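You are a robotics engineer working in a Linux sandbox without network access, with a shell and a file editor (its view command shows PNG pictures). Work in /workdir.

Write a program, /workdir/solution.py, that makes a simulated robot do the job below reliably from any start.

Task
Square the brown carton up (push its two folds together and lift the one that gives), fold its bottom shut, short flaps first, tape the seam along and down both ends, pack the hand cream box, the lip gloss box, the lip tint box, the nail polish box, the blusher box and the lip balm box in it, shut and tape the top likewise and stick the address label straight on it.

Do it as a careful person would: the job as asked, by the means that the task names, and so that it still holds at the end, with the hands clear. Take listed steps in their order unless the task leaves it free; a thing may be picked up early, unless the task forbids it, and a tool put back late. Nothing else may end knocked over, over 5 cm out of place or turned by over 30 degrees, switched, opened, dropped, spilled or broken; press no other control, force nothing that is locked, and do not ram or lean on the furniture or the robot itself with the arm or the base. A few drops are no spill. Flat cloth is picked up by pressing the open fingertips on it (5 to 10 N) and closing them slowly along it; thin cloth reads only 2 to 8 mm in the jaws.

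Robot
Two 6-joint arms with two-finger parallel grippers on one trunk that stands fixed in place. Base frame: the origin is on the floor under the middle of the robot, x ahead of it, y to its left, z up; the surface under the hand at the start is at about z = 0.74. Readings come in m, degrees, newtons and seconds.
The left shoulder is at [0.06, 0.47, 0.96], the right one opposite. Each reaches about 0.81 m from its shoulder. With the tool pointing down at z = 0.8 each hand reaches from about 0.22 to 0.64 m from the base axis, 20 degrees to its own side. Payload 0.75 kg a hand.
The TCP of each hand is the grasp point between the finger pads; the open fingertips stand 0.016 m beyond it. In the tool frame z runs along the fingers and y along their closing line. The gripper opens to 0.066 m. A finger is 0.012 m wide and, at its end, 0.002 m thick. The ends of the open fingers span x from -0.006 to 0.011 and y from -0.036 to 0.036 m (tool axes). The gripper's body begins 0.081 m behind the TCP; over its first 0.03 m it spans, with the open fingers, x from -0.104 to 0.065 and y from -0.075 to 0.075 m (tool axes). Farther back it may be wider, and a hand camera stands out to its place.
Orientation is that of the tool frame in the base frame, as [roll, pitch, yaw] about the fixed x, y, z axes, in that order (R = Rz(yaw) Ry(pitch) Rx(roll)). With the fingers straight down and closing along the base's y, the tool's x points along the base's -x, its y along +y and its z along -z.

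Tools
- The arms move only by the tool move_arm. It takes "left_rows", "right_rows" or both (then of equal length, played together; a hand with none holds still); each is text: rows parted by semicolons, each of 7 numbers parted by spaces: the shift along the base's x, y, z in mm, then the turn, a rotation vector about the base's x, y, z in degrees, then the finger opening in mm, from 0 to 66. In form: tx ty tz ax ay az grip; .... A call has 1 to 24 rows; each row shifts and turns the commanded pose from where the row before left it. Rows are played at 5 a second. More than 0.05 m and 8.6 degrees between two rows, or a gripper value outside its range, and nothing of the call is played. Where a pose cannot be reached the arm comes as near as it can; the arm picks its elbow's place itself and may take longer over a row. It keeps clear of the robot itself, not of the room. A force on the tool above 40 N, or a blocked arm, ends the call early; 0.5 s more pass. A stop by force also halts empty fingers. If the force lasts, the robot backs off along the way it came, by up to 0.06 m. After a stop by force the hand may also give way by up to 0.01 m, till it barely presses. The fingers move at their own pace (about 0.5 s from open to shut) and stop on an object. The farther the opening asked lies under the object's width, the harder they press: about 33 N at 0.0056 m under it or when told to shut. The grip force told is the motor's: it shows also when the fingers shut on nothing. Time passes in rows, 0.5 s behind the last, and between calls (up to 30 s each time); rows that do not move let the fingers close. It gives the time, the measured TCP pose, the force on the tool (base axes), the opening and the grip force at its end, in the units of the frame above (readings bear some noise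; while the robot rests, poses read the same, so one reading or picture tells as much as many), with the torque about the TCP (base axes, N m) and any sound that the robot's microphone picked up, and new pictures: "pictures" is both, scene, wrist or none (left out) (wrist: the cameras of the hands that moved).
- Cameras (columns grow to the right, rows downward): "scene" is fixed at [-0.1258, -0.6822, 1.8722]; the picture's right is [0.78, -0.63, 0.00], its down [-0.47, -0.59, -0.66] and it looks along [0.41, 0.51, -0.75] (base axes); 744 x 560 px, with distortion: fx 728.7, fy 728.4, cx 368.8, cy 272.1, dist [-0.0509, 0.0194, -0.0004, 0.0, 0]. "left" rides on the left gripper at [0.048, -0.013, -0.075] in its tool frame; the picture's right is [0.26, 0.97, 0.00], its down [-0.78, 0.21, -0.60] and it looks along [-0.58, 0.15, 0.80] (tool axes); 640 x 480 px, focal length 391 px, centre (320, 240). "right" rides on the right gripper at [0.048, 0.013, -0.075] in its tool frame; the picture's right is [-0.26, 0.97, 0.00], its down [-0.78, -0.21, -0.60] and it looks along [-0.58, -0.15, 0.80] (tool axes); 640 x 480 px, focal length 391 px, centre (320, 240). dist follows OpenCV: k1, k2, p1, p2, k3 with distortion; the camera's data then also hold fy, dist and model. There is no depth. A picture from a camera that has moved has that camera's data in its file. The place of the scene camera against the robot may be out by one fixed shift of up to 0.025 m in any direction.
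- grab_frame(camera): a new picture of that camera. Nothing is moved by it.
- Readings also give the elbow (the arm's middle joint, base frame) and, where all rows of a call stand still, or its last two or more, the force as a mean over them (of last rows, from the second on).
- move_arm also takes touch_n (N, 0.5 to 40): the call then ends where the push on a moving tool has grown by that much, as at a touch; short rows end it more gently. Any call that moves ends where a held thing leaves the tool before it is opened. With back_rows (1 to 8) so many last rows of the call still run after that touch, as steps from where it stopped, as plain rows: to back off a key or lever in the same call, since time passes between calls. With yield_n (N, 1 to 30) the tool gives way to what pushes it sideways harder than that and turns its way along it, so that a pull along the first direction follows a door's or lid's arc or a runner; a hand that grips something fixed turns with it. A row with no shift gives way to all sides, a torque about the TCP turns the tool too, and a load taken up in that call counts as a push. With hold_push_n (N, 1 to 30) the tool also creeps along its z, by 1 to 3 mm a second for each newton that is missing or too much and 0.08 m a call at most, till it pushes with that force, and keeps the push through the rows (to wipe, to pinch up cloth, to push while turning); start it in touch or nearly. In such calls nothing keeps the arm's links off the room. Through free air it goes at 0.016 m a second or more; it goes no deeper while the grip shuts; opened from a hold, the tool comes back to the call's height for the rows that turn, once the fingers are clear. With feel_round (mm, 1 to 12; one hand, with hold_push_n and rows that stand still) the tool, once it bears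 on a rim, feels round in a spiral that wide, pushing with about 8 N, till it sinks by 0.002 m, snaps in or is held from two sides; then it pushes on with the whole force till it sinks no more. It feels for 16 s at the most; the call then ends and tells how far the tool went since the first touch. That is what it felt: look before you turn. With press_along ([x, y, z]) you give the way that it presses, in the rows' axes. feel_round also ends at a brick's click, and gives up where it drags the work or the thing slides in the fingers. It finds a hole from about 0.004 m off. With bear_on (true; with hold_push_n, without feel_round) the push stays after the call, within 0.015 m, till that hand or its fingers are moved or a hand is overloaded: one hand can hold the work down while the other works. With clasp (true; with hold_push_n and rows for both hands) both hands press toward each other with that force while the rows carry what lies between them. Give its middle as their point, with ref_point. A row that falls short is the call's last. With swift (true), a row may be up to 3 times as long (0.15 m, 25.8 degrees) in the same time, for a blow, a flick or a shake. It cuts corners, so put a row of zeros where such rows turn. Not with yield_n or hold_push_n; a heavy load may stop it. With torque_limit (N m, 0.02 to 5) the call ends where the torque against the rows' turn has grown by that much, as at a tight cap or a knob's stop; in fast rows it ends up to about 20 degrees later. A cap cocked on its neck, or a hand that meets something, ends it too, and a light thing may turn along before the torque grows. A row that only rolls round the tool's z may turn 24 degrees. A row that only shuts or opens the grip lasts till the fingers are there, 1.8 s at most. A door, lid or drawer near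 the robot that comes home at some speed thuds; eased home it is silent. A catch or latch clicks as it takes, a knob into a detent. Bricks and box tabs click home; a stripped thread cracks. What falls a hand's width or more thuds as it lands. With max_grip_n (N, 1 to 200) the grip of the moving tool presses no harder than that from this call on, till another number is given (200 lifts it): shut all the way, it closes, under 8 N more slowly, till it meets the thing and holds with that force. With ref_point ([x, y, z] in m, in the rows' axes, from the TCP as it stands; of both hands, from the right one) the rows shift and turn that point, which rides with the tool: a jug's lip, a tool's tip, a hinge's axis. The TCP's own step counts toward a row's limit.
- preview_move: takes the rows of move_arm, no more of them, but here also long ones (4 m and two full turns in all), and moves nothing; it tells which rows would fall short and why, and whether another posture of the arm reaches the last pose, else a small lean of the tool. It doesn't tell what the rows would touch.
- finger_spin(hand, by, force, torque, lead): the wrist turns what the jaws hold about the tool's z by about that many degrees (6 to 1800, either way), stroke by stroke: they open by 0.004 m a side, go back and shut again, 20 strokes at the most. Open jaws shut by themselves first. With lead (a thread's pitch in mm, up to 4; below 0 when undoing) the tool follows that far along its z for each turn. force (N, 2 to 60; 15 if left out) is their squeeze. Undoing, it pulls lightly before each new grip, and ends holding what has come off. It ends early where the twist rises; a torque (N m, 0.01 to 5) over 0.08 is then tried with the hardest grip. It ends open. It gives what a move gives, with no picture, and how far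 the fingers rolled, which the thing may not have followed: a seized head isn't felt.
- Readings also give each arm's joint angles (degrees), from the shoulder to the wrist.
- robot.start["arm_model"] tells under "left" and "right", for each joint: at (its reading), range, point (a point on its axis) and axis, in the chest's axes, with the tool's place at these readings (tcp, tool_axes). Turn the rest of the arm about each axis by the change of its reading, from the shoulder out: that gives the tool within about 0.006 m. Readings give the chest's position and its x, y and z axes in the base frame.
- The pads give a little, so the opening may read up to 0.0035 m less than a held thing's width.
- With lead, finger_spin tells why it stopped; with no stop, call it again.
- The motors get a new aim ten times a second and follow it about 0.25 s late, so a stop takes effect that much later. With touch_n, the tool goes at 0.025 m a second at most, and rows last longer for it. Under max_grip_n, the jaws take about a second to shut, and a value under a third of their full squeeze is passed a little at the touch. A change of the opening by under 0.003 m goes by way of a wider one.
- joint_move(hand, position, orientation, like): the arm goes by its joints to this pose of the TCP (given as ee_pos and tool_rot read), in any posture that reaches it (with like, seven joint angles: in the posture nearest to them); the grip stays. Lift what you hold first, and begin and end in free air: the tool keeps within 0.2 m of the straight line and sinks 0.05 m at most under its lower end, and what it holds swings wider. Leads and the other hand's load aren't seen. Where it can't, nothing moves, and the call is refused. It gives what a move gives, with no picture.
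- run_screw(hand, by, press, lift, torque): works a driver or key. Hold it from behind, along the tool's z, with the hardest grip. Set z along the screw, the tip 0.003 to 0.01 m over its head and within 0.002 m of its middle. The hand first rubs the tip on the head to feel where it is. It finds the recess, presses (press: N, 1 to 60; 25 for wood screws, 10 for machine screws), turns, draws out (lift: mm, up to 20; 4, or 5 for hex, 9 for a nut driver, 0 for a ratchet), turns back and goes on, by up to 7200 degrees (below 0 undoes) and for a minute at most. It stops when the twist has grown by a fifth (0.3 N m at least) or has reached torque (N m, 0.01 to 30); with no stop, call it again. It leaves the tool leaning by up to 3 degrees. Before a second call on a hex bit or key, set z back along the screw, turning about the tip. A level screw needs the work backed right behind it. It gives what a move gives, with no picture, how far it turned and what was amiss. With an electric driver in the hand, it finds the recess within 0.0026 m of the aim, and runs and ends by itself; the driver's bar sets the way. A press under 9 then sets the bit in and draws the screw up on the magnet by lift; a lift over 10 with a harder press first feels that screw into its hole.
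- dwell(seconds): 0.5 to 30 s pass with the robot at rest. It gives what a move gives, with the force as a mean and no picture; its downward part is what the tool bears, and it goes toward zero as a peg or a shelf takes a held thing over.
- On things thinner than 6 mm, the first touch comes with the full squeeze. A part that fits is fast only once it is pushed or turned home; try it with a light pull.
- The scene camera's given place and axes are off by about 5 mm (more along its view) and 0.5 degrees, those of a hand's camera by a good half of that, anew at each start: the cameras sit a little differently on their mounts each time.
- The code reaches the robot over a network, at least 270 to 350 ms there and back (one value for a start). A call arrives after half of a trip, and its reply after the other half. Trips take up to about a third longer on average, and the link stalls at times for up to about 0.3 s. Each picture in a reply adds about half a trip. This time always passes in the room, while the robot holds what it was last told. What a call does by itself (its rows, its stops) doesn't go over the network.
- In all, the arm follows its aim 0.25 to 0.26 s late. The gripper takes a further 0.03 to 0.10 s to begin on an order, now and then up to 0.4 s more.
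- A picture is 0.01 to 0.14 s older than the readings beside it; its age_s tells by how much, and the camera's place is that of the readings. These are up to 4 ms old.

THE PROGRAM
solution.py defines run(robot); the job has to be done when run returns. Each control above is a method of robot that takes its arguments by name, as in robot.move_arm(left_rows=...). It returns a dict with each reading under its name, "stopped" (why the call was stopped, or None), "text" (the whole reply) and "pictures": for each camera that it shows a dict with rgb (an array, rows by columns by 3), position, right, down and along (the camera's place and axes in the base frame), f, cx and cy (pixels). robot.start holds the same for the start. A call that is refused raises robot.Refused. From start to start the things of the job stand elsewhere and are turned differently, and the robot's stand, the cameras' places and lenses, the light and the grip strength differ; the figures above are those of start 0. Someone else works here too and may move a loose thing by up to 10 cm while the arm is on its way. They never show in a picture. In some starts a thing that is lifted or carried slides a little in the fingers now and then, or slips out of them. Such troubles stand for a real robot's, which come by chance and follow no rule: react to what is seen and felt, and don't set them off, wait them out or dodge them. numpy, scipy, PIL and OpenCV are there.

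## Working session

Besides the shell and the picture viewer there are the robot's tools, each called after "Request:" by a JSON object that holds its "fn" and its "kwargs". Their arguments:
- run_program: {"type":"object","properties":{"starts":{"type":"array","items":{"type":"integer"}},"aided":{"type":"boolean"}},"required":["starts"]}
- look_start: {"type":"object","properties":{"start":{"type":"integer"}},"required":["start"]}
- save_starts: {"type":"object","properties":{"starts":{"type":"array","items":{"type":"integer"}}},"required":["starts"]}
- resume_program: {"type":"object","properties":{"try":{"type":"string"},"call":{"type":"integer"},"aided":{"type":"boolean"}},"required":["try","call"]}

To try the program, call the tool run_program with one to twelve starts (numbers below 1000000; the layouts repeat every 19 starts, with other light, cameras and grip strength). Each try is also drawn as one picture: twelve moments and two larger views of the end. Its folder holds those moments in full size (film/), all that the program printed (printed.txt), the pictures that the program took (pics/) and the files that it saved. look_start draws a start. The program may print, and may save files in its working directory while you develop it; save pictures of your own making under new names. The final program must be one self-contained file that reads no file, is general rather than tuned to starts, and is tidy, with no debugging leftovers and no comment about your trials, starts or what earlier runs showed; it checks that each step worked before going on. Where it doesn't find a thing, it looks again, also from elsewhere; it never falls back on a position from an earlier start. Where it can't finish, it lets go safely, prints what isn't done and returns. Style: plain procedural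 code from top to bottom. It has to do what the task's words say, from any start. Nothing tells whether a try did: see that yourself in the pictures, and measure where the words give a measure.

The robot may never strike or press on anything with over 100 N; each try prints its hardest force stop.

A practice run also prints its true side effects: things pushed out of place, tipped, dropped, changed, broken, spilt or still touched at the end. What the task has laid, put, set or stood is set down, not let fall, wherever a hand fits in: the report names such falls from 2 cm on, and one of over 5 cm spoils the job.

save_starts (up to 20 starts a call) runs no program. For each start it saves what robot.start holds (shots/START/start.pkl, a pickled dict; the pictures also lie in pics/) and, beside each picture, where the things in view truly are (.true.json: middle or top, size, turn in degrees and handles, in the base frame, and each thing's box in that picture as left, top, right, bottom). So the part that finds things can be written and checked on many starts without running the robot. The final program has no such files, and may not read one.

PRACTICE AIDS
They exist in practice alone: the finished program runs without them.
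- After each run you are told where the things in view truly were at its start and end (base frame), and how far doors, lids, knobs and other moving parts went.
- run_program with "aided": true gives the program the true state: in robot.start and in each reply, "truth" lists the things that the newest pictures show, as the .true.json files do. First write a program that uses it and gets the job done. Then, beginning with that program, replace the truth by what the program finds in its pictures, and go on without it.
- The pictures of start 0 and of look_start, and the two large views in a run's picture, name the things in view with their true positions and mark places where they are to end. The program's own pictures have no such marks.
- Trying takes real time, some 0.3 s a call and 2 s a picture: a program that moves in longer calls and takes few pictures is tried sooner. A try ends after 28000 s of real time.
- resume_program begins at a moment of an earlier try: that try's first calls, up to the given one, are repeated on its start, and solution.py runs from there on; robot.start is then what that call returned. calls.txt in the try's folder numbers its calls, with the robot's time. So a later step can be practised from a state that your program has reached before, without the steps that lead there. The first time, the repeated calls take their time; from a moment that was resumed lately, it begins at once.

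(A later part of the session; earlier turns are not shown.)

Request:
{"fn": "run_program", "kwargs": {"starts": [95,96,97,100,101,102,103,104,107,108,109,111]}}

```text
start 95: the program ran to its end; ended at 1162 s after 422 calls; force stops 3, the hardest at 40 N; side effects: none; picture: runs/061_start95/film.png
truly, at the start (base frame, m): hand cream box middle [0.606, 0.33, 0.762], turned -92.0 degrees; brown carton inside top [0.435, 0.089, 0.813], turned -121.0 degrees; lip gloss box middle [0.608, 0.405, 0.758], turned -92.0 degrees; lip tint box middle [0.464, 0.259, 0.759], turned -92.0 degrees; nail polish box middle [0.604, 0.255, 0.762], turned -92.0 degrees; blusher box middle [0.466, 0.334, 0.757], turned -92.0 degrees; lip balm box middle [0.468, 0.409, 0.758], turned -92.0 degrees; address label middle [0.429, -0.448, 0.82], turned -85.0 degrees; brown carton back bottom flap middle [0.328, -0.009, 0.751], turned to 0.0 degrees (shut 90.0, open 0.0); brown carton back wall middle [0.399, -0.052, 0.751], turned to 178.0 degrees (shut 90.0, open 0.0); brown carton back top flap middle [0.471, -0.095, 0.751], turned to 0.0 degrees (shut 90.0, open 0.0); brown carton front bottom flap middle [0.4, 0.111, 0.742], turned to 0.0 degrees (shut 90.0, open 0.0); brown carton left bottom flap middle [0.418, 0.135, 0.748], turned to 0.0 degrees (shut 90.0, open 0.0); brown carton left wall middle [0.487, 0.094, 0.748], turned to 2.0 degrees (shut 90.0, open 0.0); brown carton front top flap middle [0.543, 0.025, 0.742], turned to 0.0 degrees (shut 90.0, open 0.0); brown carton left top flap middle [0.555, 0.053, 0.748], turned to 0.0 degrees (shut 90.0, open 0.0)
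truly, at the end (base frame, m): brown carton middle [0.45, -0.021, 0.79], turned -18.0 degrees; address label middle [0.416, -0.102, 0.84], turned 72.0 degrees; label feeder middle [0.455, -0.446, 0.782], turned -85.0 degrees; white tool tray middle [0.468, -0.375, 0.746], turned -85.0 degrees; red tape gun middle [0.464, -0.297, 0.775], turned 5.0 degrees; white goods tray middle [0.536, 0.332, 0.746], turned -92.0 degrees; brown carton back wall middle [0.407, -0.158, 0.79], turned to 91.0 degrees (shut 90.0, open 0.0)
truly, parts that move: brown carton back bottom flap turns from 90 (shut) to 0 (open) degrees: 0 at the start, -14.6 to 90.3 on the way, 90 at the end; brown carton back wall turns from 90 (shut) to 0 (open) degrees: 178 at the start, 45 to 178 on the way, 91 at the end; brown carton back top flap turns from 90 (shut) to 0 (open) degrees: 0 at the start, -124.7 to 90.3 on the way, 90.1 at the end; brown carton front bottom flap turns from 90 (shut) to 0 (open) degrees: 0 at the start, 0 to 90.3 on the way, 90 at the end; brown carton left bottom flap turns from 90 (shut) to 0 (open) degrees: 0 at the start, 0 to 146.9 on the way, 89.7 at the end; brown carton left wall turns from 90 (shut) to 0 (open) degrees: 2 at the start, 2 to 135 on the way, 89 at the end; brown carton front top flap turns from 90 (shut) to 0 (open) degrees: 0 at the start, -127.4 to 90.4 on the way, 90.3 at the end; brown carton left top flap turns from 90 (shut) to 0 (open) degrees: 0 at the start, -122.6 to 137.2 on the way, 89.9 at the end
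Stopped: the left hand cannot reach [ 0.47 -0.11  0.87]. Not done: stick the label on.

start 96: the program ran to its end; ended at 1213 s after 444 calls; force stops 0; side effects: none; picture: runs/061_start96/film.png
truly, at the start (base frame, m): brown carton middle [0.473, 0.07, 0.742], turned -108.0 degrees; hand cream box middle [0.636, 0.324, 0.762], turned -95.0 degrees; brown carton inside top [0.433, 0.083, 0.813], turned -108.0 degrees; lip gloss box middle [0.643, 0.399, 0.758], turned -95.0 degrees; lip tint box middle [0.49, 0.261, 0.759], turned -95.0 degrees; nail polish box middle [0.63, 0.249, 0.762], turned -95.0 degrees; blusher box middle [0.497, 0.336, 0.757], turned -95.0 degrees; lip balm box middle [0.503, 0.411, 0.758], turned -95.0 degrees; address label middle [0.475, -0.433, 0.82], turned -105.0 degrees; brown carton back bottom flap middle [0.35, -0.037, 0.751], turned to 0.0 degrees (shut 90.0, open 0.0); brown carton right bottom flap middle [0.345, -0.067, 0.744], turned to -0.0 degrees (shut 90.0, open 0.0); brown carton back wall middle [0.43, -0.063, 0.751], turned to 178.0 degrees (shut 90.0, open 0.0); brown carton right wall middle [0.421, -0.092, 0.744], turned to 2.0 degrees (shut 90.0, open 0.0); brown carton back top flap middle [0.51, -0.089, 0.751], turned to 0.0 degrees (shut 90.0, open 0.0); brown carton right top flap middle [0.497, -0.116, 0.744], turned to -0.0 degrees (shut 90.0, open 0.0); brown carton front bottom flap middle [0.393, 0.096, 0.742], turned to 0.0 degrees (shut 90.0, open 0.0)
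truly, at the end (base frame, m): brown carton middle [0.404, 0.027, 0.79], turned -31.0 degrees; address label middle [0.355, -0.046, 0.84], turned 59.0 degrees; label feeder middle [0.501, -0.44, 0.782], turned -105.0 degrees; white tool tray middle [0.537, -0.377, 0.746], turned -105.0 degrees; white goods tray middle [0.566, 0.33, 0.746], turned -95.0 degrees
truly, parts that move: brown carton back bottom flap turns from 90 (shut) to 0 (open) degrees: 0 at the start, -14.9 to 90.3 on the way, 90 at the end; brown carton right bottom flap turns from 90 (shut) to 0 (open) degrees: -0 at the start, -0 to 147.1 on the way, 89.7 at the end; brown carton back wall turns from 90 (shut) to 0 (open) degrees: 178 at the start, 45 to 178 on the way, 91.9 at the end; brown carton right wall turns from 90 (shut) to 0 (open) degrees: 2 at the start, 2 to 135 on the way, 88.1 at the end; brown carton back top flap turns from 90 (shut) to 0 (open) degrees: 0 at the start, -123.5 to 90.3 on the way, 90.3 at the end; brown carton right top flap turns from 90 (shut) to 0 (open) degrees: -0 at the start, -120.2 to 147.3 on the way, 90 at the end; brown carton front bottom flap turns from 90 (shut) to 0 (open) degrees: 0 at the start, -0.5 to 90.4 on the way, 90 at the end; brown carton left bottom flap turns from 90 (shut) to 0 (open) degrees: 0 at the start, 0 to 146.7 on the way, 89.7 at the end

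start 97: the program ran to its end; ended at 1235 s after 449 calls; force stops 1, the hardest at 47 N; side effects: none; picture: runs/061_start97/film.png
truly, at the start (base frame, m): brown carton middle [0.419, 0.042, 0.742], turned -94.0 degrees; hand cream box middle [0.518, 0.3, 0.762], turned -88.0 degrees; brown carton inside top [0.377, 0.045, 0.813], turned -94.0 degrees; lip gloss box middle [0.516, 0.375, 0.758], turned -88.0 degrees; lip tint box middle [0.38, 0.221, 0.759], turned -88.0 degrees; nail polish box middle [0.52, 0.225, 0.762], turned -88.0 degrees; blusher box middle [0.378, 0.296, 0.757], turned -88.0 degrees; lip balm box middle [0.376, 0.37, 0.758], turned -88.0 degrees; address label middle [0.409, -0.494, 0.82], turned -93.0 degrees; brown carton back bottom flap middle [0.326, -0.092, 0.751], turned to 0.0 degrees (shut 90.0, open 0.0); brown carton back wall middle [0.409, -0.098, 0.751], turned to 178.0 degrees (shut 90.0, open 0.0); brown carton front bottom flap middle [0.335, 0.047, 0.742], turned to 0.0 degrees (shut 90.0, open 0.0); brown carton left bottom flap middle [0.341, 0.077, 0.748], turned to 0.0 degrees (shut 90.0, open 0.0); brown carton back top flap middle [0.493, -0.103, 0.751], turned to 0.0 degrees (shut 90.0, open 0.0); brown carton left wall middle [0.421, 0.072, 0.748], turned to 2.0 degrees (shut 90.0, open 0.0); brown carton front top flap middle [0.502, 0.036, 0.742], turned to 0.0 degrees (shut 90.0, open 0.0)
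truly, at the end (base frame, m): brown carton middle [0.411, 0.045, 0.79], turned -32.0 degrees; address label middle [0.356, -0.029, 0.84], turned 58.0 degrees; label feeder middle [0.436, -0.495, 0.782], turned -92.0 degrees; white tool tray middle [0.458, -0.426, 0.746], turned -93.0 degrees; red tape gun middle [0.46, -0.356, 0.774], turned -5.0 degrees; white goods tray middle [0.448, 0.298, 0.746], turned -88.0 degrees; lilac t-shirt middle [0.638, 0.541, 0.78], its own corners (two of the hem, then the upper outer ends) [[0.643, 0.622, 0.747], [0.661, 0.546, 0.746], [0.54, 0.525, 0.746], [0.711, 0.602, 0.748]], the middle of its top edge [0.585, 0.449, 0.747], 17% lying open; white laundry basket middle [0.628, 0.55, 0.79], turned 180.0 degrees
truly, parts that move: brown carton back bottom flap turns from 90 (shut) to 0 (open) degrees: 0 at the start, -17.7 to 90.3 on the way, 90 at the end; brown carton back wall turns from 90 (shut) to 0 (open) degrees: 178 at the start, 45 to 178 on the way, 90.7 at the end; brown carton front bottom flap turns from 90 (shut) to 0 (open) degrees: 0 at the start, -1.1 to 90.3 on the way, 90 at the end; brown carton left bottom flap turns from 90 (shut) to 0 (open) degrees: 0 at the start, -0.1 to 147 on the way, 89.7 at the end; brown carton back top flap turns from 90 (shut) to 0 (open) degrees: 0 at the start, -128.3 to 90.3 on the way, 90.2 at the end; brown carton left wall turns from 90 (shut) to 0 (open) degrees: 2 at the start, 2 to 135 on the way, 89.3 at the end; brown carton front top flap turns from 90 (shut) to 0 (open) degrees: 0 at the start, -123.5 to 90.4 on the way, 90.3 at the end; brown carton left top flap turns from 90 (shut) to 0 (open) degrees: 0 at the start, -122.2 to 137.2 on the way, 90 at the end

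start 100: the program ran to its end; ended at 1204 s after 454 calls; force stops 0; side effects: none; picture: runs/061_start100/film.png
truly, at the start (base frame, m): brown carton middle [0.442, 0.069, 0.742], turned -114.0 degrees; hand cream box middle [0.399, 0.328, 0.762], turned 89.0 degrees; brown carton inside top [0.404, 0.086, 0.813], turned -114.0 degrees; lip gloss box middle [0.398, 0.253, 0.758], turned 89.0 degrees; lip tint box middle [0.541, 0.4, 0.759], turned 89.0 degrees; nail polish box middle [0.401, 0.403, 0.762], turned 89.0 degrees; blusher box middle [0.539, 0.325, 0.757], turned 89.0 degrees; lip balm box middle [0.538, 0.25, 0.758], turned 89.0 degrees; address label middle [0.419, -0.431, 0.82], turned -90.0 degrees; brown carton back bottom flap middle [0.309, -0.026, 0.751], turned to 0.0 degrees (shut 90.0, open 0.0); brown carton back wall middle [0.386, -0.059, 0.751], turned to 178.0 degrees (shut 90.0, open 0.0); brown carton right bottom flap middle [0.301, -0.055, 0.744], turned to -0.0 degrees (shut 90.0, open 0.0); brown carton right wall middle [0.374, -0.087, 0.744], turned to 2.0 degrees (shut 90.0, open 0.0); brown carton back top flap middle [0.463, -0.093, 0.751], turned to 0.0 degrees (shut 90.0, open 0.0); brown carton front bottom flap middle [0.366, 0.103, 0.742], turned to 0.0 degrees (shut 90.0, open 0.0); brown carton left bottom flap middle [0.381, 0.129, 0.748], turned to 0.0 degrees (shut 90.0, open 0.0)
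truly, at the end (base frame, m): brown carton middle [0.427, 0.051, 0.79], turned -32.0 degrees; address label middle [0.374, -0.022, 0.84], turned 57.0 degrees; label feeder middle [0.445, -0.431, 0.782], turned -90.0 degrees; white tool tray middle [0.464, -0.361, 0.746], turned -90.0 degrees; white goods tray middle [0.469, 0.327, 0.746], turned 89.0 degrees; red tape gun middle [0.463, -0.291, 0.774], turned -2.0 degrees
truly, parts that move: brown carton back bottom flap turns from 90 (shut) to 0 (open) degrees: 0 at the start, -12.4 to 90.3 on the way, 90 at the end; brown carton back wall turns from 90 (shut) to 0 (open) degrees: 178 at the start, 45 to 178 on the way, 89.8 at the end; brown carton right bottom flap turns from 90 (shut) to 0 (open) degrees: -0 at the start, -0.7 to 146.5 on the way, 89.7 at the end; brown carton right wall turns from 90 (shut) to 0 (open) degrees: 2 at the start, 2 to 135 on the way, 90.2 at the end; brown carton back top flap turns from 90 (shut) to 0 (open) degrees: 0 at the start, -123.9 to 90.4 on the way, 90.2 at the end; brown carton front bottom flap turns from 90 (shut) to 0 (open) degrees: 0 at the start, -0.2 to 90.3 on the way, 90 at the end; brown carton left bottom flap turns from 90 (shut) to 0 (open) degrees: 0 at the start, 0 to 147 on the way, 89.7 at the end; brown carton left wall turns from 90 (shut) to 0 (open) degrees: 2 at the start, 2 to 135 on the way, 90.2 at the end

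start 101: the program ran to its end; ended at 1127 s after 405 calls; force stops 0; side effects: none; picture: runs/061_start101/film.png
truly, at the start (base frame, m): brown carton middle [0.393, 0.153, 0.742], turned -88.0 degrees; hand cream box middle [0.533, 0.43, 0.762], turned -89.0 degrees; brown carton inside top [0.351, 0.152, 0.813], turned -88.0 degrees; lip gloss box middle [0.531, 0.505, 0.758], turned -89.0 degrees; lip tint box middle [0.394, 0.352, 0.759], turned -89.0 degrees; nail polish box middle [0.534, 0.355, 0.762], turned -89.0 degrees; blusher box middle [0.393, 0.427, 0.757], turned -89.0 degrees; lip balm box middle [0.391, 0.502, 0.758], turned -89.0 degrees; address label middle [0.393, -0.34, 0.82], turned -80.0 degrees; brown carton back bottom flap middle [0.314, 0.01, 0.751], turned to 0.0 degrees (shut 90.0, open 0.0); brown carton back wall middle [0.398, 0.013, 0.751], turned to 178.0 degrees (shut 90.0, open 0.0); brown carton front bottom flap middle [0.309, 0.15, 0.742], turned to 0.0 degrees (shut 90.0, open 0.0); brown carton left bottom flap middle [0.312, 0.181, 0.748], turned to 0.0 degrees (shut 90.0, open 0.0); brown carton left wall middle [0.392, 0.183, 0.748], turned to 2.0 degrees (shut 90.0, open 0.0); brown carton back top flap middle [0.481, 0.016, 0.751], turned to 0.0 degrees (shut 90.0, open 0.0); brown carton front top flap middle [0.476, 0.156, 0.742], turned to 0.0 degrees (shut 90.0, open 0.0)
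truly, at the end (base frame, m): brown carton middle [0.39, 0.078, 0.79], turned -20.0 degrees; address label middle [0.359, -0.005, 0.84], turned 69.0 degrees; label feeder middle [0.419, -0.336, 0.782], turned -80.0 degrees; white goods tray middle [0.463, 0.429, 0.746], turned -89.0 degrees; white tool tray middle [0.426, -0.264, 0.746], turned -80.0 degrees; red tape gun middle [0.411, -0.193, 0.774], turned 9.0 degrees
truly, parts that move: brown carton back bottom flap turns from 90 (shut) to 0 (open) degrees: 0 at the start, -16.7 to 90.3 on the way, 90 at the end; brown carton back wall turns from 90 (shut) to 0 (open) degrees: 178 at the start, 45 to 178 on the way, 92.7 at the end; brown carton front bottom flap turns from 90 (shut) to 0 (open) degrees: 0 at the start, -2.1 to 90.3 on the way, 90 at the end; brown carton left bottom flap turns from 90 (shut) to 0 (open) degrees: 0 at the start, 0 to 146.5 on the way, 89.7 at the end; brown carton left wall turns from 90 (shut) to 0 (open) degrees: 2 at the start, 2 to 135 on the way, 87.3 at the end; brown carton back top flap turns from 90 (shut) to 0 (open) degrees: 0 at the start, -126 to 90.3 on the way, 90.2 at the end; brown carton front top flap turns from 90 (shut) to 0 (open) degrees: 0 at the start, -120.9 to 90.3 on the way, 90.3 at the end; brown carton left top flap turns from 90 (shut) to 0 (open) degrees: 0 at the start, -118.6 to 137.2 on the way, 90 at the end

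start 102: the program ran to its end; ended at 868 s after 326 calls; force stops 0; side effects: none; picture: runs/061_start102/film.png
truly, at the start (base frame, m): hand cream box middle [0.512, 0.327, 0.762], turned -91.0 degrees; brown carton inside top [0.378, 0.094, 0.813], turned -114.0 degrees; lip gloss box middle [0.513, 0.402, 0.758], turned -91.0 degrees; lip tint box middle [0.371, 0.253, 0.759], turned -91.0 degrees; nail polish box middle [0.511, 0.252, 0.762], turned -91.0 degrees; blusher box middle [0.372, 0.328, 0.757], turned -91.0 degrees; lip balm box middle [0.373, 0.403, 0.758], turned -91.0 degrees; address label middle [0.41, -0.451, 0.82], turned -86.0 degrees; brown carton back wall middle [0.359, -0.051, 0.751], turned to 178.0 degrees (shut 90.0, open 0.0); brown carton back bottom flap middle [0.283, -0.017, 0.751], turned to 0.0 degrees (shut 90.0, open 0.0); brown carton right wall middle [0.347, -0.079, 0.744], turned to 2.0 degrees (shut 90.0, open 0.0); brown carton back top flap middle [0.436, -0.085, 0.751], turned to 0.0 degrees (shut 90.0, open 0.0); brown carton front bottom flap middle [0.34, 0.111, 0.742], turned to 0.0 degrees (shut 90.0, open 0.0); brown carton left wall middle [0.429, 0.104, 0.748], turned to 2.0 degrees (shut 90.0, open 0.0); brown carton left bottom flap middle [0.356, 0.137, 0.748], turned to 0.0 degrees (shut 90.0, open 0.0); brown carton front top flap middle [0.493, 0.042, 0.742], turned to 0.0 degrees (shut 90.0, open 0.0)
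truly, at the end (base frame, m): brown carton middle [0.472, 0.128, 0.79], turned -34.0 degrees; hand cream box middle [0.432, 0.073, 0.761], turned -34.0 degrees; lip gloss box middle [0.498, 0.027, 0.76], turned -34.0 degrees; lip tint box middle [0.473, 0.049, 0.761], turned -33.0 degrees; blusher box middle [0.436, 0.071, 0.79], turned -33.0 degrees; lip balm box middle [0.437, 0.071, 0.815], turned -33.0 degrees; address label middle [0.41, -0.451, 0.82], turned -86.0 degrees; label feeder middle [0.436, -0.449, 0.782], turned -86.0 degrees; white tool tray middle [0.45, -0.378, 0.746], turned -86.0 degrees; red tape gun middle [0.442, -0.305, 0.774], turned 4.0 degrees; white goods tray middle [0.442, 0.328, 0.746], turned -91.0 degrees; brown carton front top flap middle [0.491, 0.156, 0.849], turned to -72.5 degrees (shut 90.0, open 0.0); lilac t-shirt middle [0.638, 0.591, 0.78], its own corners (two of the hem, then the upper outer ends) [[0.643, 0.672, 0.747], [0.661, 0.596, 0.746], [0.54, 0.575, 0.746], [0.711, 0.652, 0.748]], the middle of its top edge [0.585, 0.499, 0.747], 17% lying open
truly, parts that move: brown carton back wall turns from 90 (shut) to 0 (open) degrees: 178 at the start, 45 to 178 on the way, 91.3 at the end; brown carton back bottom flap turns from 90 (shut) to 0 (open) degrees: 0 at the start, -9.4 to 90.3 on the way, 89.9 at the end; brown carton right wall turns from 90 (shut) to 0 (open) degrees: 2 at the start, 2 to 135 on the way, 88.7 at the end; brown carton back top flap turns from 90 (shut) to 0 (open) degrees: 0 at the start, -122.1 to 1.2 on the way, -58.2 at the end; brown carton front bottom flap turns from 90 (shut) to 0 (open) degrees: 0 at the start, -0.1 to 90.3 on the way, 90 at the end; brown carton left wall turns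 from 90 (shut) to 0 (open) degrees: 2 at the start, 2 to 135 on the way, 88.7 at the end; brown carton left bottom flap turns from 90 (shut) to 0 (open) degrees: 0 at the start, 0 to 147.1 on the way, 89.7 at the end; brown carton front top flap turns from 90 (shut) to 0 (open) degrees: 0 at the start, -122.4 to 0.5 on the way, -72.5 at the end
Stopped: the hands have no room for their next move. Not done: fold the top; tape the top; stick the label on.

start 103: the program ran to its end; ended at 1150 s after 422 calls; force stops 0; side effects: none; picture: runs/061_start103/film.png
truly, at the start (base frame, m): brown carton middle [0.43, -0.02, 0.742], turned -89.0 degrees; hand cream box middle [0.508, 0.23, 0.762], turned -90.0 degrees; brown carton inside top [0.388, -0.02, 0.813], turned -89.0 degrees; lip gloss box middle [0.508, 0.305, 0.758], turned -90.0 degrees; lip tint box middle [0.368, 0.155, 0.759], turned -90.0 degrees; nail polish box middle [0.508, 0.155, 0.762], turned -90.0 degrees; blusher box middle [0.368, 0.23, 0.757], turned -90.0 degrees; lip balm box middle [0.368, 0.305, 0.758], turned -90.0 degrees; address label middle [0.397, -0.551, 0.82], turned -92.0 degrees; brown carton back bottom flap middle [0.348, -0.161, 0.751], turned to 0.0 degrees (shut 90.0, open 0.0); white goods tray middle [0.438, 0.23, 0.746], turned -90.0 degrees; brown carton front bottom flap middle [0.346, -0.021, 0.742], turned to 0.0 degrees (shut 90.0, open 0.0); brown carton left bottom flap middle [0.349, 0.009, 0.748], turned to 0.0 degrees (shut 90.0, open 0.0); brown carton back wall middle [0.432, -0.159, 0.751], turned to 178.0 degrees (shut 90.0, open 0.0); brown carton right bottom flap middle [0.353, -0.191, 0.744], turned to -0.0 degrees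 (shut 90.0, open 0.0); brown carton left wall middle [0.429, 0.011, 0.748], turned to 2.0 degrees (shut 90.0, open 0.0)
truly, at the end (base frame, m): brown carton middle [0.423, 0.029, 0.79], turned -34.0 degrees; address label middle [0.377, -0.039, 0.84], turned 55.0 degrees; label feeder middle [0.424, -0.552, 0.782], turned -92.0 degrees; red tape gun middle [0.452, -0.413, 0.774], turned -8.0 degrees; white tool tray middle [0.445, -0.482, 0.746], turned -92.0 degrees; lilac t-shirt middle [0.638, 0.491, 0.78], its own corners (two of the hem, then the upper outer ends) [[0.643, 0.572, 0.747], [0.661, 0.496, 0.746], [0.54, 0.475, 0.746], [0.711, 0.552, 0.748]], the middle of its top edge [0.585, 0.399, 0.747], 17% lying open; white goods tray middle [0.438, 0.23, 0.746], turned -90.0 degrees; white laundry basket middle [0.628, 0.5, 0.79], turned 180.0 degrees
truly, parts that move: brown carton back bottom flap turns from 90 (shut) to 0 (open) degrees: 0 at the start, -15.1 to 90.3 on the way, 90 at the end; brown carton front bottom flap turns from 90 (shut) to 0 (open) degrees: 0 at the start, -0.3 to 90.3 on the way, 90 at the end; brown carton left bottom flap turns from 90 (shut) to 0 (open) degrees: 0 at the start, 0 to 146.6 on the way, 89.7 at the end; brown carton back wall turns from 90 (shut) to 0 (open) degrees: 178 at the start, 45 to 178 on the way, 90.1 at the end; brown carton right bottom flap turns from 90 (shut) to 0 (open) degrees: -0 at the start, -0.9 to 146.4 on the way, 89.7 at the end; brown carton left wall turns from 90 (shut) to 0 (open) degrees: 2 at the start, 2 to 135 on the way, 89.9 at the end; brown carton back top flap turns from 90 (shut) to 0 (open) degrees: 0 at the start, -125.3 to 90.3 on the way, 90.2 at the end; brown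 carton left top flap turns from 90 (shut) to 0 (open) degrees: 0 at the start, -120.6 to 137.2 on the way, 90 at the end

start 104: the program ran to its end; ended at 1133 s after 422 calls; force stops 0; side effects: none; picture: runs/061_start104/film.png
truly, at the start (base frame, m): brown carton middle [0.388, -0.032, 0.742], turned 1.0 degrees; hand cream box middle [0.385, 0.383, 0.762], turned 1.0 degrees; brown carton inside top [0.389, -0.074, 0.813], turned 1.0 degrees; lip gloss box middle [0.31, 0.382, 0.758], turned 1.0 degrees; lip tint box middle [0.462, 0.244, 0.759], turned 1.0 degrees; nail polish box middle [0.46, 0.384, 0.762], turned 1.0 degrees; blusher box middle [0.387, 0.243, 0.757], turned 1.0 degrees; lip balm box middle [0.312, 0.242, 0.758], turned 1.0 degrees; address label middle [0.419, -0.53, 0.82], turned -100.0 degrees; brown carton left wall middle [0.358, -0.033, 0.748], turned to 2.0 degrees (shut 90.0, open 0.0); brown carton left bottom flap middle [0.36, -0.113, 0.748], turned to 0.0 degrees (shut 90.0, open 0.0); brown carton left top flap middle [0.356, 0.047, 0.748], turned to 0.0 degrees (shut 90.0, open 0.0); brown carton front bottom flap middle [0.39, -0.116, 0.742], turned to 0.0 degrees (shut 90.0, open 0.0); brown carton front top flap middle [0.386, 0.051, 0.742], turned to 0.0 degrees (shut 90.0, open 0.0); white goods tray middle [0.386, 0.313, 0.746], turned 1.0 degrees; brown carton back wall middle [0.528, -0.029, 0.751], turned to 178.0 degrees (shut 90.0, open 0.0)
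truly, at the end (base frame, m): brown carton middle [0.402, 0.041, 0.79], turned -26.0 degrees; address label middle [0.36, -0.035, 0.84], turned 63.0 degrees; label feeder middle [0.445, -0.535, 0.782], turned -100.0 degrees; white tool tray middle [0.476, -0.469, 0.746], turned -100.0 degrees; white goods tray middle [0.386, 0.313, 0.746], turned 1.0 degrees; red tape gun middle [0.494, -0.399, 0.774], turned -13.0 degrees
truly, parts that move: brown carton left wall turns from 90 (shut) to 0 (open) degrees: 2 at the start, 2 to 135 on the way, 87.3 at the end; brown carton left bottom flap turns from 90 (shut) to 0 (open) degrees: 0 at the start, 0 to 146.6 on the way, 89.7 at the end; brown carton left top flap turns from 90 (shut) to 0 (open) degrees: 0 at the start, -122 to 137.2 on the way, 90 at the end; brown carton front bottom flap turns from 90 (shut) to 0 (open) degrees: 0 at the start, -0.2 to 90.3 on the way, 90 at the end; brown carton front top flap turns from 90 (shut) to 0 (open) degrees: 0 at the start, -121.4 to 90.3 on the way, 90.3 at the end; brown carton back wall turns from 90 (shut) to 0 (open) degrees: 178 at the start, 45 to 178 on the way, 92.7 at the end; brown carton back bottom flap turns from 90 (shut) to 0 (open) degrees: 0 at the start, -15 to 90.3 on the way, 90 at the end; brown carton back top flap turns from 90 (shut) to 0 (open) degrees: 0 at the start, -128 to 90.3 on the way, 90.2 at the end

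start 107: the program ran to its end; ended at 1169 s after 412 calls; force stops 0; side effects: none; picture: runs/061_start107/film.png
truly, at the start (base frame, m): hand cream box middle [0.442, 0.437, 0.762], turned 79.0 degrees; brown carton inside top [0.464, 0.153, 0.813], turned -89.0 degrees; lip gloss box middle [0.428, 0.364, 0.758], turned 79.0 degrees; lip tint box middle [0.594, 0.484, 0.759], turned 79.0 degrees; nail polish box middle [0.457, 0.511, 0.762], turned 79.0 degrees; blusher box middle [0.58, 0.41, 0.757], turned 79.0 degrees; lip balm box middle [0.565, 0.336, 0.758], turned 79.0 degrees; address label middle [0.46, -0.359, 0.82], turned -88.0 degrees; brown carton back bottom flap middle [0.425, 0.012, 0.751], turned to 0.0 degrees (shut 90.0, open 0.0); brown carton back wall middle [0.509, 0.014, 0.751], turned to 178.0 degrees (shut 90.0, open 0.0); brown carton front bottom flap middle [0.422, 0.152, 0.742], turned to 0.0 degrees (shut 90.0, open 0.0); brown carton left bottom flap middle [0.425, 0.183, 0.748], turned to 0.0 degrees (shut 90.0, open 0.0); red tape gun middle [0.492, -0.218, 0.774], turned 2.0 degrees; brown carton back top flap middle [0.593, 0.016, 0.751], turned to 0.0 degrees (shut 90.0, open 0.0); brown carton left wall middle [0.505, 0.184, 0.748], turned to 2.0 degrees (shut 90.0, open 0.0); brown carton front top flap middle [0.59, 0.156, 0.742], turned to 0.0 degrees (shut 90.0, open 0.0)
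truly, at the end (base frame, m): brown carton middle [0.399, 0.036, 0.79], turned -30.0 degrees; address label middle [0.355, -0.037, 0.84], turned 60.0 degrees; label feeder middle [0.486, -0.358, 0.782], turned -88.0 degrees; white goods tray middle [0.511, 0.424, 0.746], turned 79.0 degrees; white tool tray middle [0.503, -0.288, 0.746], turned -88.0 degrees
truly, parts that move: brown carton back bottom flap turns from 90 (shut) to 0 (open) degrees: 0 at the start, -14.7 to 90.3 on the way, 90 at the end; brown carton back wall turns from 90 (shut) to 0 (open) degrees: 178 at the start, 45 to 178 on the way, 91.7 at the end; brown carton front bottom flap turns from 90 (shut) to 0 (open) degrees: 0 at the start, 0 to 90.4 on the way, 90 at the end; brown carton left bottom flap turns from 90 (shut) to 0 (open) degrees: 0 at the start, 0 to 146.1 on the way, 89.7 at the end; brown carton back top flap turns from 90 (shut) to 0 (open) degrees: 0 at the start, -124.5 to 90.3 on the way, 90.2 at the end; brown carton left wall turns from 90 (shut) to 0 (open) degrees: 2 at the start, 2 to 135 on the way, 88.3 at the end; brown carton front top flap turns from 90 (shut) to 0 (open) degrees: 0 at the start, -124.5 to 90.3 on the way, 90.3 at the end; brown carton left top flap turns from 90 (shut) to 0 (open) degrees: 0 at the start, -118.8 to 137.2 on the way, 90 at the end

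start 108: the program ran to its end; ended at 1123 s after 415 calls; force stops 0; side effects: none; picture: runs/061_start108/film.png
truly, at the start (base frame, m): hand cream box middle [0.467, 0.409, 0.762], turned -76.0 degrees; brown carton inside top [0.465, 0.088, 0.813], turned -175.0 degrees; lip gloss box middle [0.449, 0.482, 0.758], turned -76.0 degrees; lip tint box middle [0.349, 0.303, 0.759], turned -76.0 degrees; nail polish box middle [0.485, 0.336, 0.762], turned -76.0 degrees; blusher box middle [0.331, 0.376, 0.757], turned -76.0 degrees; lip balm box middle [0.313, 0.448, 0.758], turned -76.0 degrees; address label middle [0.383, -0.331, 0.82], turned -90.0 degrees; brown carton back top flap middle [0.338, -0.05, 0.751], turned to 0.0 degrees (shut 90.0, open 0.0); brown carton back wall middle [0.33, 0.033, 0.751], turned to 178.0 degrees (shut 90.0, open 0.0); brown carton right top flap middle [0.308, -0.049, 0.744], turned to -0.0 degrees (shut 90.0, open 0.0); brown carton back bottom flap middle [0.322, 0.117, 0.751], turned to 0.0 degrees (shut 90.0, open 0.0); brown carton front top flap middle [0.477, -0.037, 0.742], turned to 0.0 degrees (shut 90.0, open 0.0); brown carton left top flap middle [0.507, -0.03, 0.748], turned to 0.0 degrees (shut 90.0, open 0.0); brown carton left wall middle [0.499, 0.049, 0.748], turned to 2.0 degrees (shut 90.0, open 0.0); red tape gun middle [0.419, -0.191, 0.774], turned 0.0 degrees
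truly, at the end (base frame, m): brown carton middle [0.412, 0.074, 0.79], turned -25.0 degrees; address label middle [0.371, -0.004, 0.84], turned 65.0 degrees; white goods tray middle [0.393, 0.4, 0.746], turned -77.0 degrees; label feeder middle [0.41, -0.331, 0.782], turned -90.0 degrees; white tool tray middle [0.428, -0.261, 0.746], turned -90.0 degrees
truly, parts that move: brown carton back top flap turns from 90 (shut) to 0 (open) degrees: 0 at the start, -122.9 to 90.4 on the way, 90.2 at the end; brown carton back wall turns from 90 (shut) to 0 (open) degrees: 178 at the start, 45 to 178 on the way, 91.5 at the end; brown carton right top flap turns from 90 (shut) to 0 (open) degrees: -0 at the start, -120.1 to 146.4 on the way, 90 at the end; brown carton back bottom flap turns from 90 (shut) to 0 (open) degrees: 0 at the start, -15 to 90.3 on the way, 90 at the end; brown carton front top flap turns from 90 (shut) to 0 (open) degrees: 0 at the start, -122.4 to 90.3 on the way, 90.3 at the end; brown carton left top flap turns from 90 (shut) to 0 (open) degrees: 0 at the start, -120.1 to 137.2 on the way, 90 at the end; brown carton left wall turns from 90 (shut) to 0 (open) degrees: 2 at the start, 2 to 135 on the way, 88.5 at the end; brown carton front bottom flap turns from 90 (shut) to 0 (open) degrees: 0 at the start, -0.2 to 90.3 on the way, 90 at the end

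start 109: the program ran to its end; ended at 647 s after 214 calls; force stops 0; side effects: none; picture: runs/061_start109/film.png
truly, at the start (base frame, m): hand cream box middle [0.532, 0.336, 0.762], turned -93.0 degrees; brown carton inside top [0.347, 0.056, 0.813], turned -108.0 degrees; lip gloss box middle [0.536, 0.411, 0.758], turned -93.0 degrees; lip tint box middle [0.388, 0.269, 0.759], turned -93.0 degrees; nail polish box middle [0.528, 0.261, 0.762], turned -93.0 degrees; blusher box middle [0.392, 0.344, 0.757], turned -93.0 degrees; lip balm box middle [0.397, 0.419, 0.758], turned -93.0 degrees; address label middle [0.381, -0.437, 0.82], turned -93.0 degrees; brown carton back bottom flap middle [0.263, -0.064, 0.751], turned to 0.0 degrees (shut 90.0, open 0.0); white goods tray middle [0.462, 0.34, 0.746], turned -93.0 degrees; brown carton back wall middle [0.343, -0.09, 0.751], turned to 178.0 degrees (shut 90.0, open 0.0); brown carton right bottom flap middle [0.258, -0.094, 0.744], turned to -0.0 degrees (shut 90.0, open 0.0); brown carton front bottom flap middle [0.308, 0.069, 0.742], turned to 0.0 degrees (shut 90.0, open 0.0); brown carton left bottom flap middle [0.321, 0.096, 0.748], turned to 0.0 degrees (shut 90.0, open 0.0); brown carton right wall middle [0.333, -0.119, 0.744], turned to 2.0 degrees (shut 90.0, open 0.0); brown carton left wall middle [0.397, 0.071, 0.748], turned to 2.0 degrees (shut 90.0, open 0.0)
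truly, at the end (base frame, m): brown carton middle [0.3, -0.181, 0.859], turned -27.0 degrees; hand cream box middle [0.532, 0.336, 0.762], turned -93.0 degrees; brown carton inside top [0.332, -0.117, 0.901], turned -27.0 degrees; lip gloss box middle [0.536, 0.411, 0.758], turned -93.0 degrees; lip tint box middle [0.388, 0.269, 0.759], turned -93.0 degrees; nail polish box middle [0.528, 0.261, 0.762], turned -93.0 degrees; blusher box middle [0.392, 0.344, 0.757], turned -93.0 degrees; lip balm box middle [0.397, 0.419, 0.758], turned -93.0 degrees; address label middle [0.381, -0.437, 0.82], turned -93.0 degrees; label feeder middle [0.407, -0.439, 0.782], turned -93.0 degrees; brown carton front bottom flap middle [0.31, -0.16, 0.934], turned to 41.4 degrees (shut 90.0, open 0.0); white tool tray middle [0.429, -0.369, 0.746], turned -93.0 degrees; red tape gun middle [0.424, -0.299, 0.774], turned -3.0 degrees; white goods tray middle [0.462, 0.34, 0.746], turned -93.0 degrees; brown carton right bottom flap middle [0.395, -0.147, 0.904], turned to 88.4 degrees (shut 90.0, open 0.0); brown carton right wall middle [0.426, -0.165, 0.859], turned to 87.2 degrees (shut 90.0, open 0.0)
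truly, parts that move: brown carton back bottom flap turns from 90 (shut) to 0 (open) degrees: 0 at the start, -14.5 to 15.9 on the way, 3.3 at the end; brown carton back wall turns from 90 (shut) to 0 (open) degrees: 178 at the start, 45 to 178 on the way, 92.8 at the end; brown carton right bottom flap turns from 90 (shut) to 0 (open) degrees: -0 at the start, -0.8 to 146.4 on the way, 88.4 at the end; brown carton front bottom flap turns from 90 (shut) to 0 (open) degrees: 0 at the start, -0.3 to 75.9 on the way, 41.4 at the end; brown carton left bottom flap turns from 90 (shut) to 0 (open) degrees: 0 at the start, 0 to 147.2 on the way, 89 at the end; brown carton right wall turns from 90 (shut) to 0 (open) degrees: 2 at the start, 2 to 135 on the way, 87.2 at the end; brown carton left wall turns from 90 (shut) to 0 (open) degrees: 2 at the start, 2 to 135 on the way, 87.2 at the end; brown carton back top flap turns from 90 (shut) to 0 (open) degrees: 0 at the start, 0 to 0 on the way, 0 at the end
Stopped: the flaps do not stay down. Not done: fold the bottom; tape the bottom; turn the carton over; pack the goods; fold the top; tape the top; stick the label on.

start 111: the program ran to its end; ended at 1489 s after 528 calls; force stops 4, the hardest at 40 N; side effects: none; picture: runs/061_start111/film.png
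truly, at the start (base frame, m): brown carton middle [0.353, 0.156, 0.742], turned -98.0 degrees; hand cream box middle [0.517, 0.44, 0.762], turned -92.0 degrees; brown carton inside top [0.311, 0.161, 0.813], turned -98.0 degrees; lip gloss box middle [0.52, 0.515, 0.758], turned -92.0 degrees; lip tint box middle [0.375, 0.37, 0.759], turned -92.0 degrees; nail polish box middle [0.515, 0.366, 0.762], turned -92.0 degrees; blusher box middle [0.378, 0.445, 0.757], turned -92.0 degrees; lip balm box middle [0.38, 0.52, 0.758], turned -92.0 degrees; address label middle [0.391, -0.328, 0.82], turned -99.0 degrees; brown carton back bottom flap middle [0.252, 0.028, 0.751], turned to 0.0 degrees (shut 90.0, open 0.0); brown carton back wall middle [0.335, 0.017, 0.751], turned to 178.0 degrees (shut 90.0, open 0.0); brown carton right bottom flap middle [0.251, -0.002, 0.744], turned to -0.0 degrees (shut 90.0, open 0.0); brown carton right wall middle [0.331, -0.013, 0.744], turned to 2.0 degrees (shut 90.0, open 0.0); brown carton front bottom flap middle [0.27, 0.167, 0.742], turned to 0.0 degrees (shut 90.0, open 0.0); brown carton back top flap middle [0.418, 0.006, 0.751], turned to 0.0 degrees (shut 90.0, open 0.0); brown carton right top flap middle [0.41, -0.023, 0.744], turned to -0.0 degrees (shut 90.0, open 0.0)
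truly, at the end (base frame, m): brown carton middle [0.451, 0.05, 0.79], turned -18.0 degrees; address label middle [0.424, -0.028, 0.84], turned 71.0 degrees; label feeder middle [0.417, -0.333, 0.782], turned -99.0 degrees; white goods tray middle [0.447, 0.443, 0.746], turned -92.0 degrees; white tool tray middle [0.447, -0.267, 0.746], turned -99.0 degrees
truly, parts that move: brown carton back bottom flap turns from 90 (shut) to 0 (open) degrees: 0 at the start, -14 to 90.3 on the way, 90 at the end; brown carton back wall turns from 90 (shut) to 0 (open) degrees: 178 at the start, 45 to 178 on the way, 92.6 at the end; brown carton right bottom flap turns from 90 (shut) to 0 (open) degrees: -0 at the start, -0 to 146.3 on the way, 89.7 at the end; brown carton right wall turns from 90 (shut) to 0 (open) degrees: 2 at the start, 2 to 135 on the way, 87.4 at the end; brown carton front bottom flap turns from 90 (shut) to 0 (open) degrees: 0 at the start, -1.2 to 90.3 on the way, 90 at the end; brown carton back top flap turns from 90 (shut) to 0 (open) degrees: 0 at the start, -18 to 90.3 on the way, 90.2 at the end; brown carton right top flap turns from 90 (shut) to 0 (open) degrees: -0 at the start, -123.3 to 145.2 on the way, 89.9 at the end; brown carton left bottom flap turns from 90 (shut) to 0 (open) degrees: 0 at the start, 0 to 146.5 on the way, 89.7 at the end
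```

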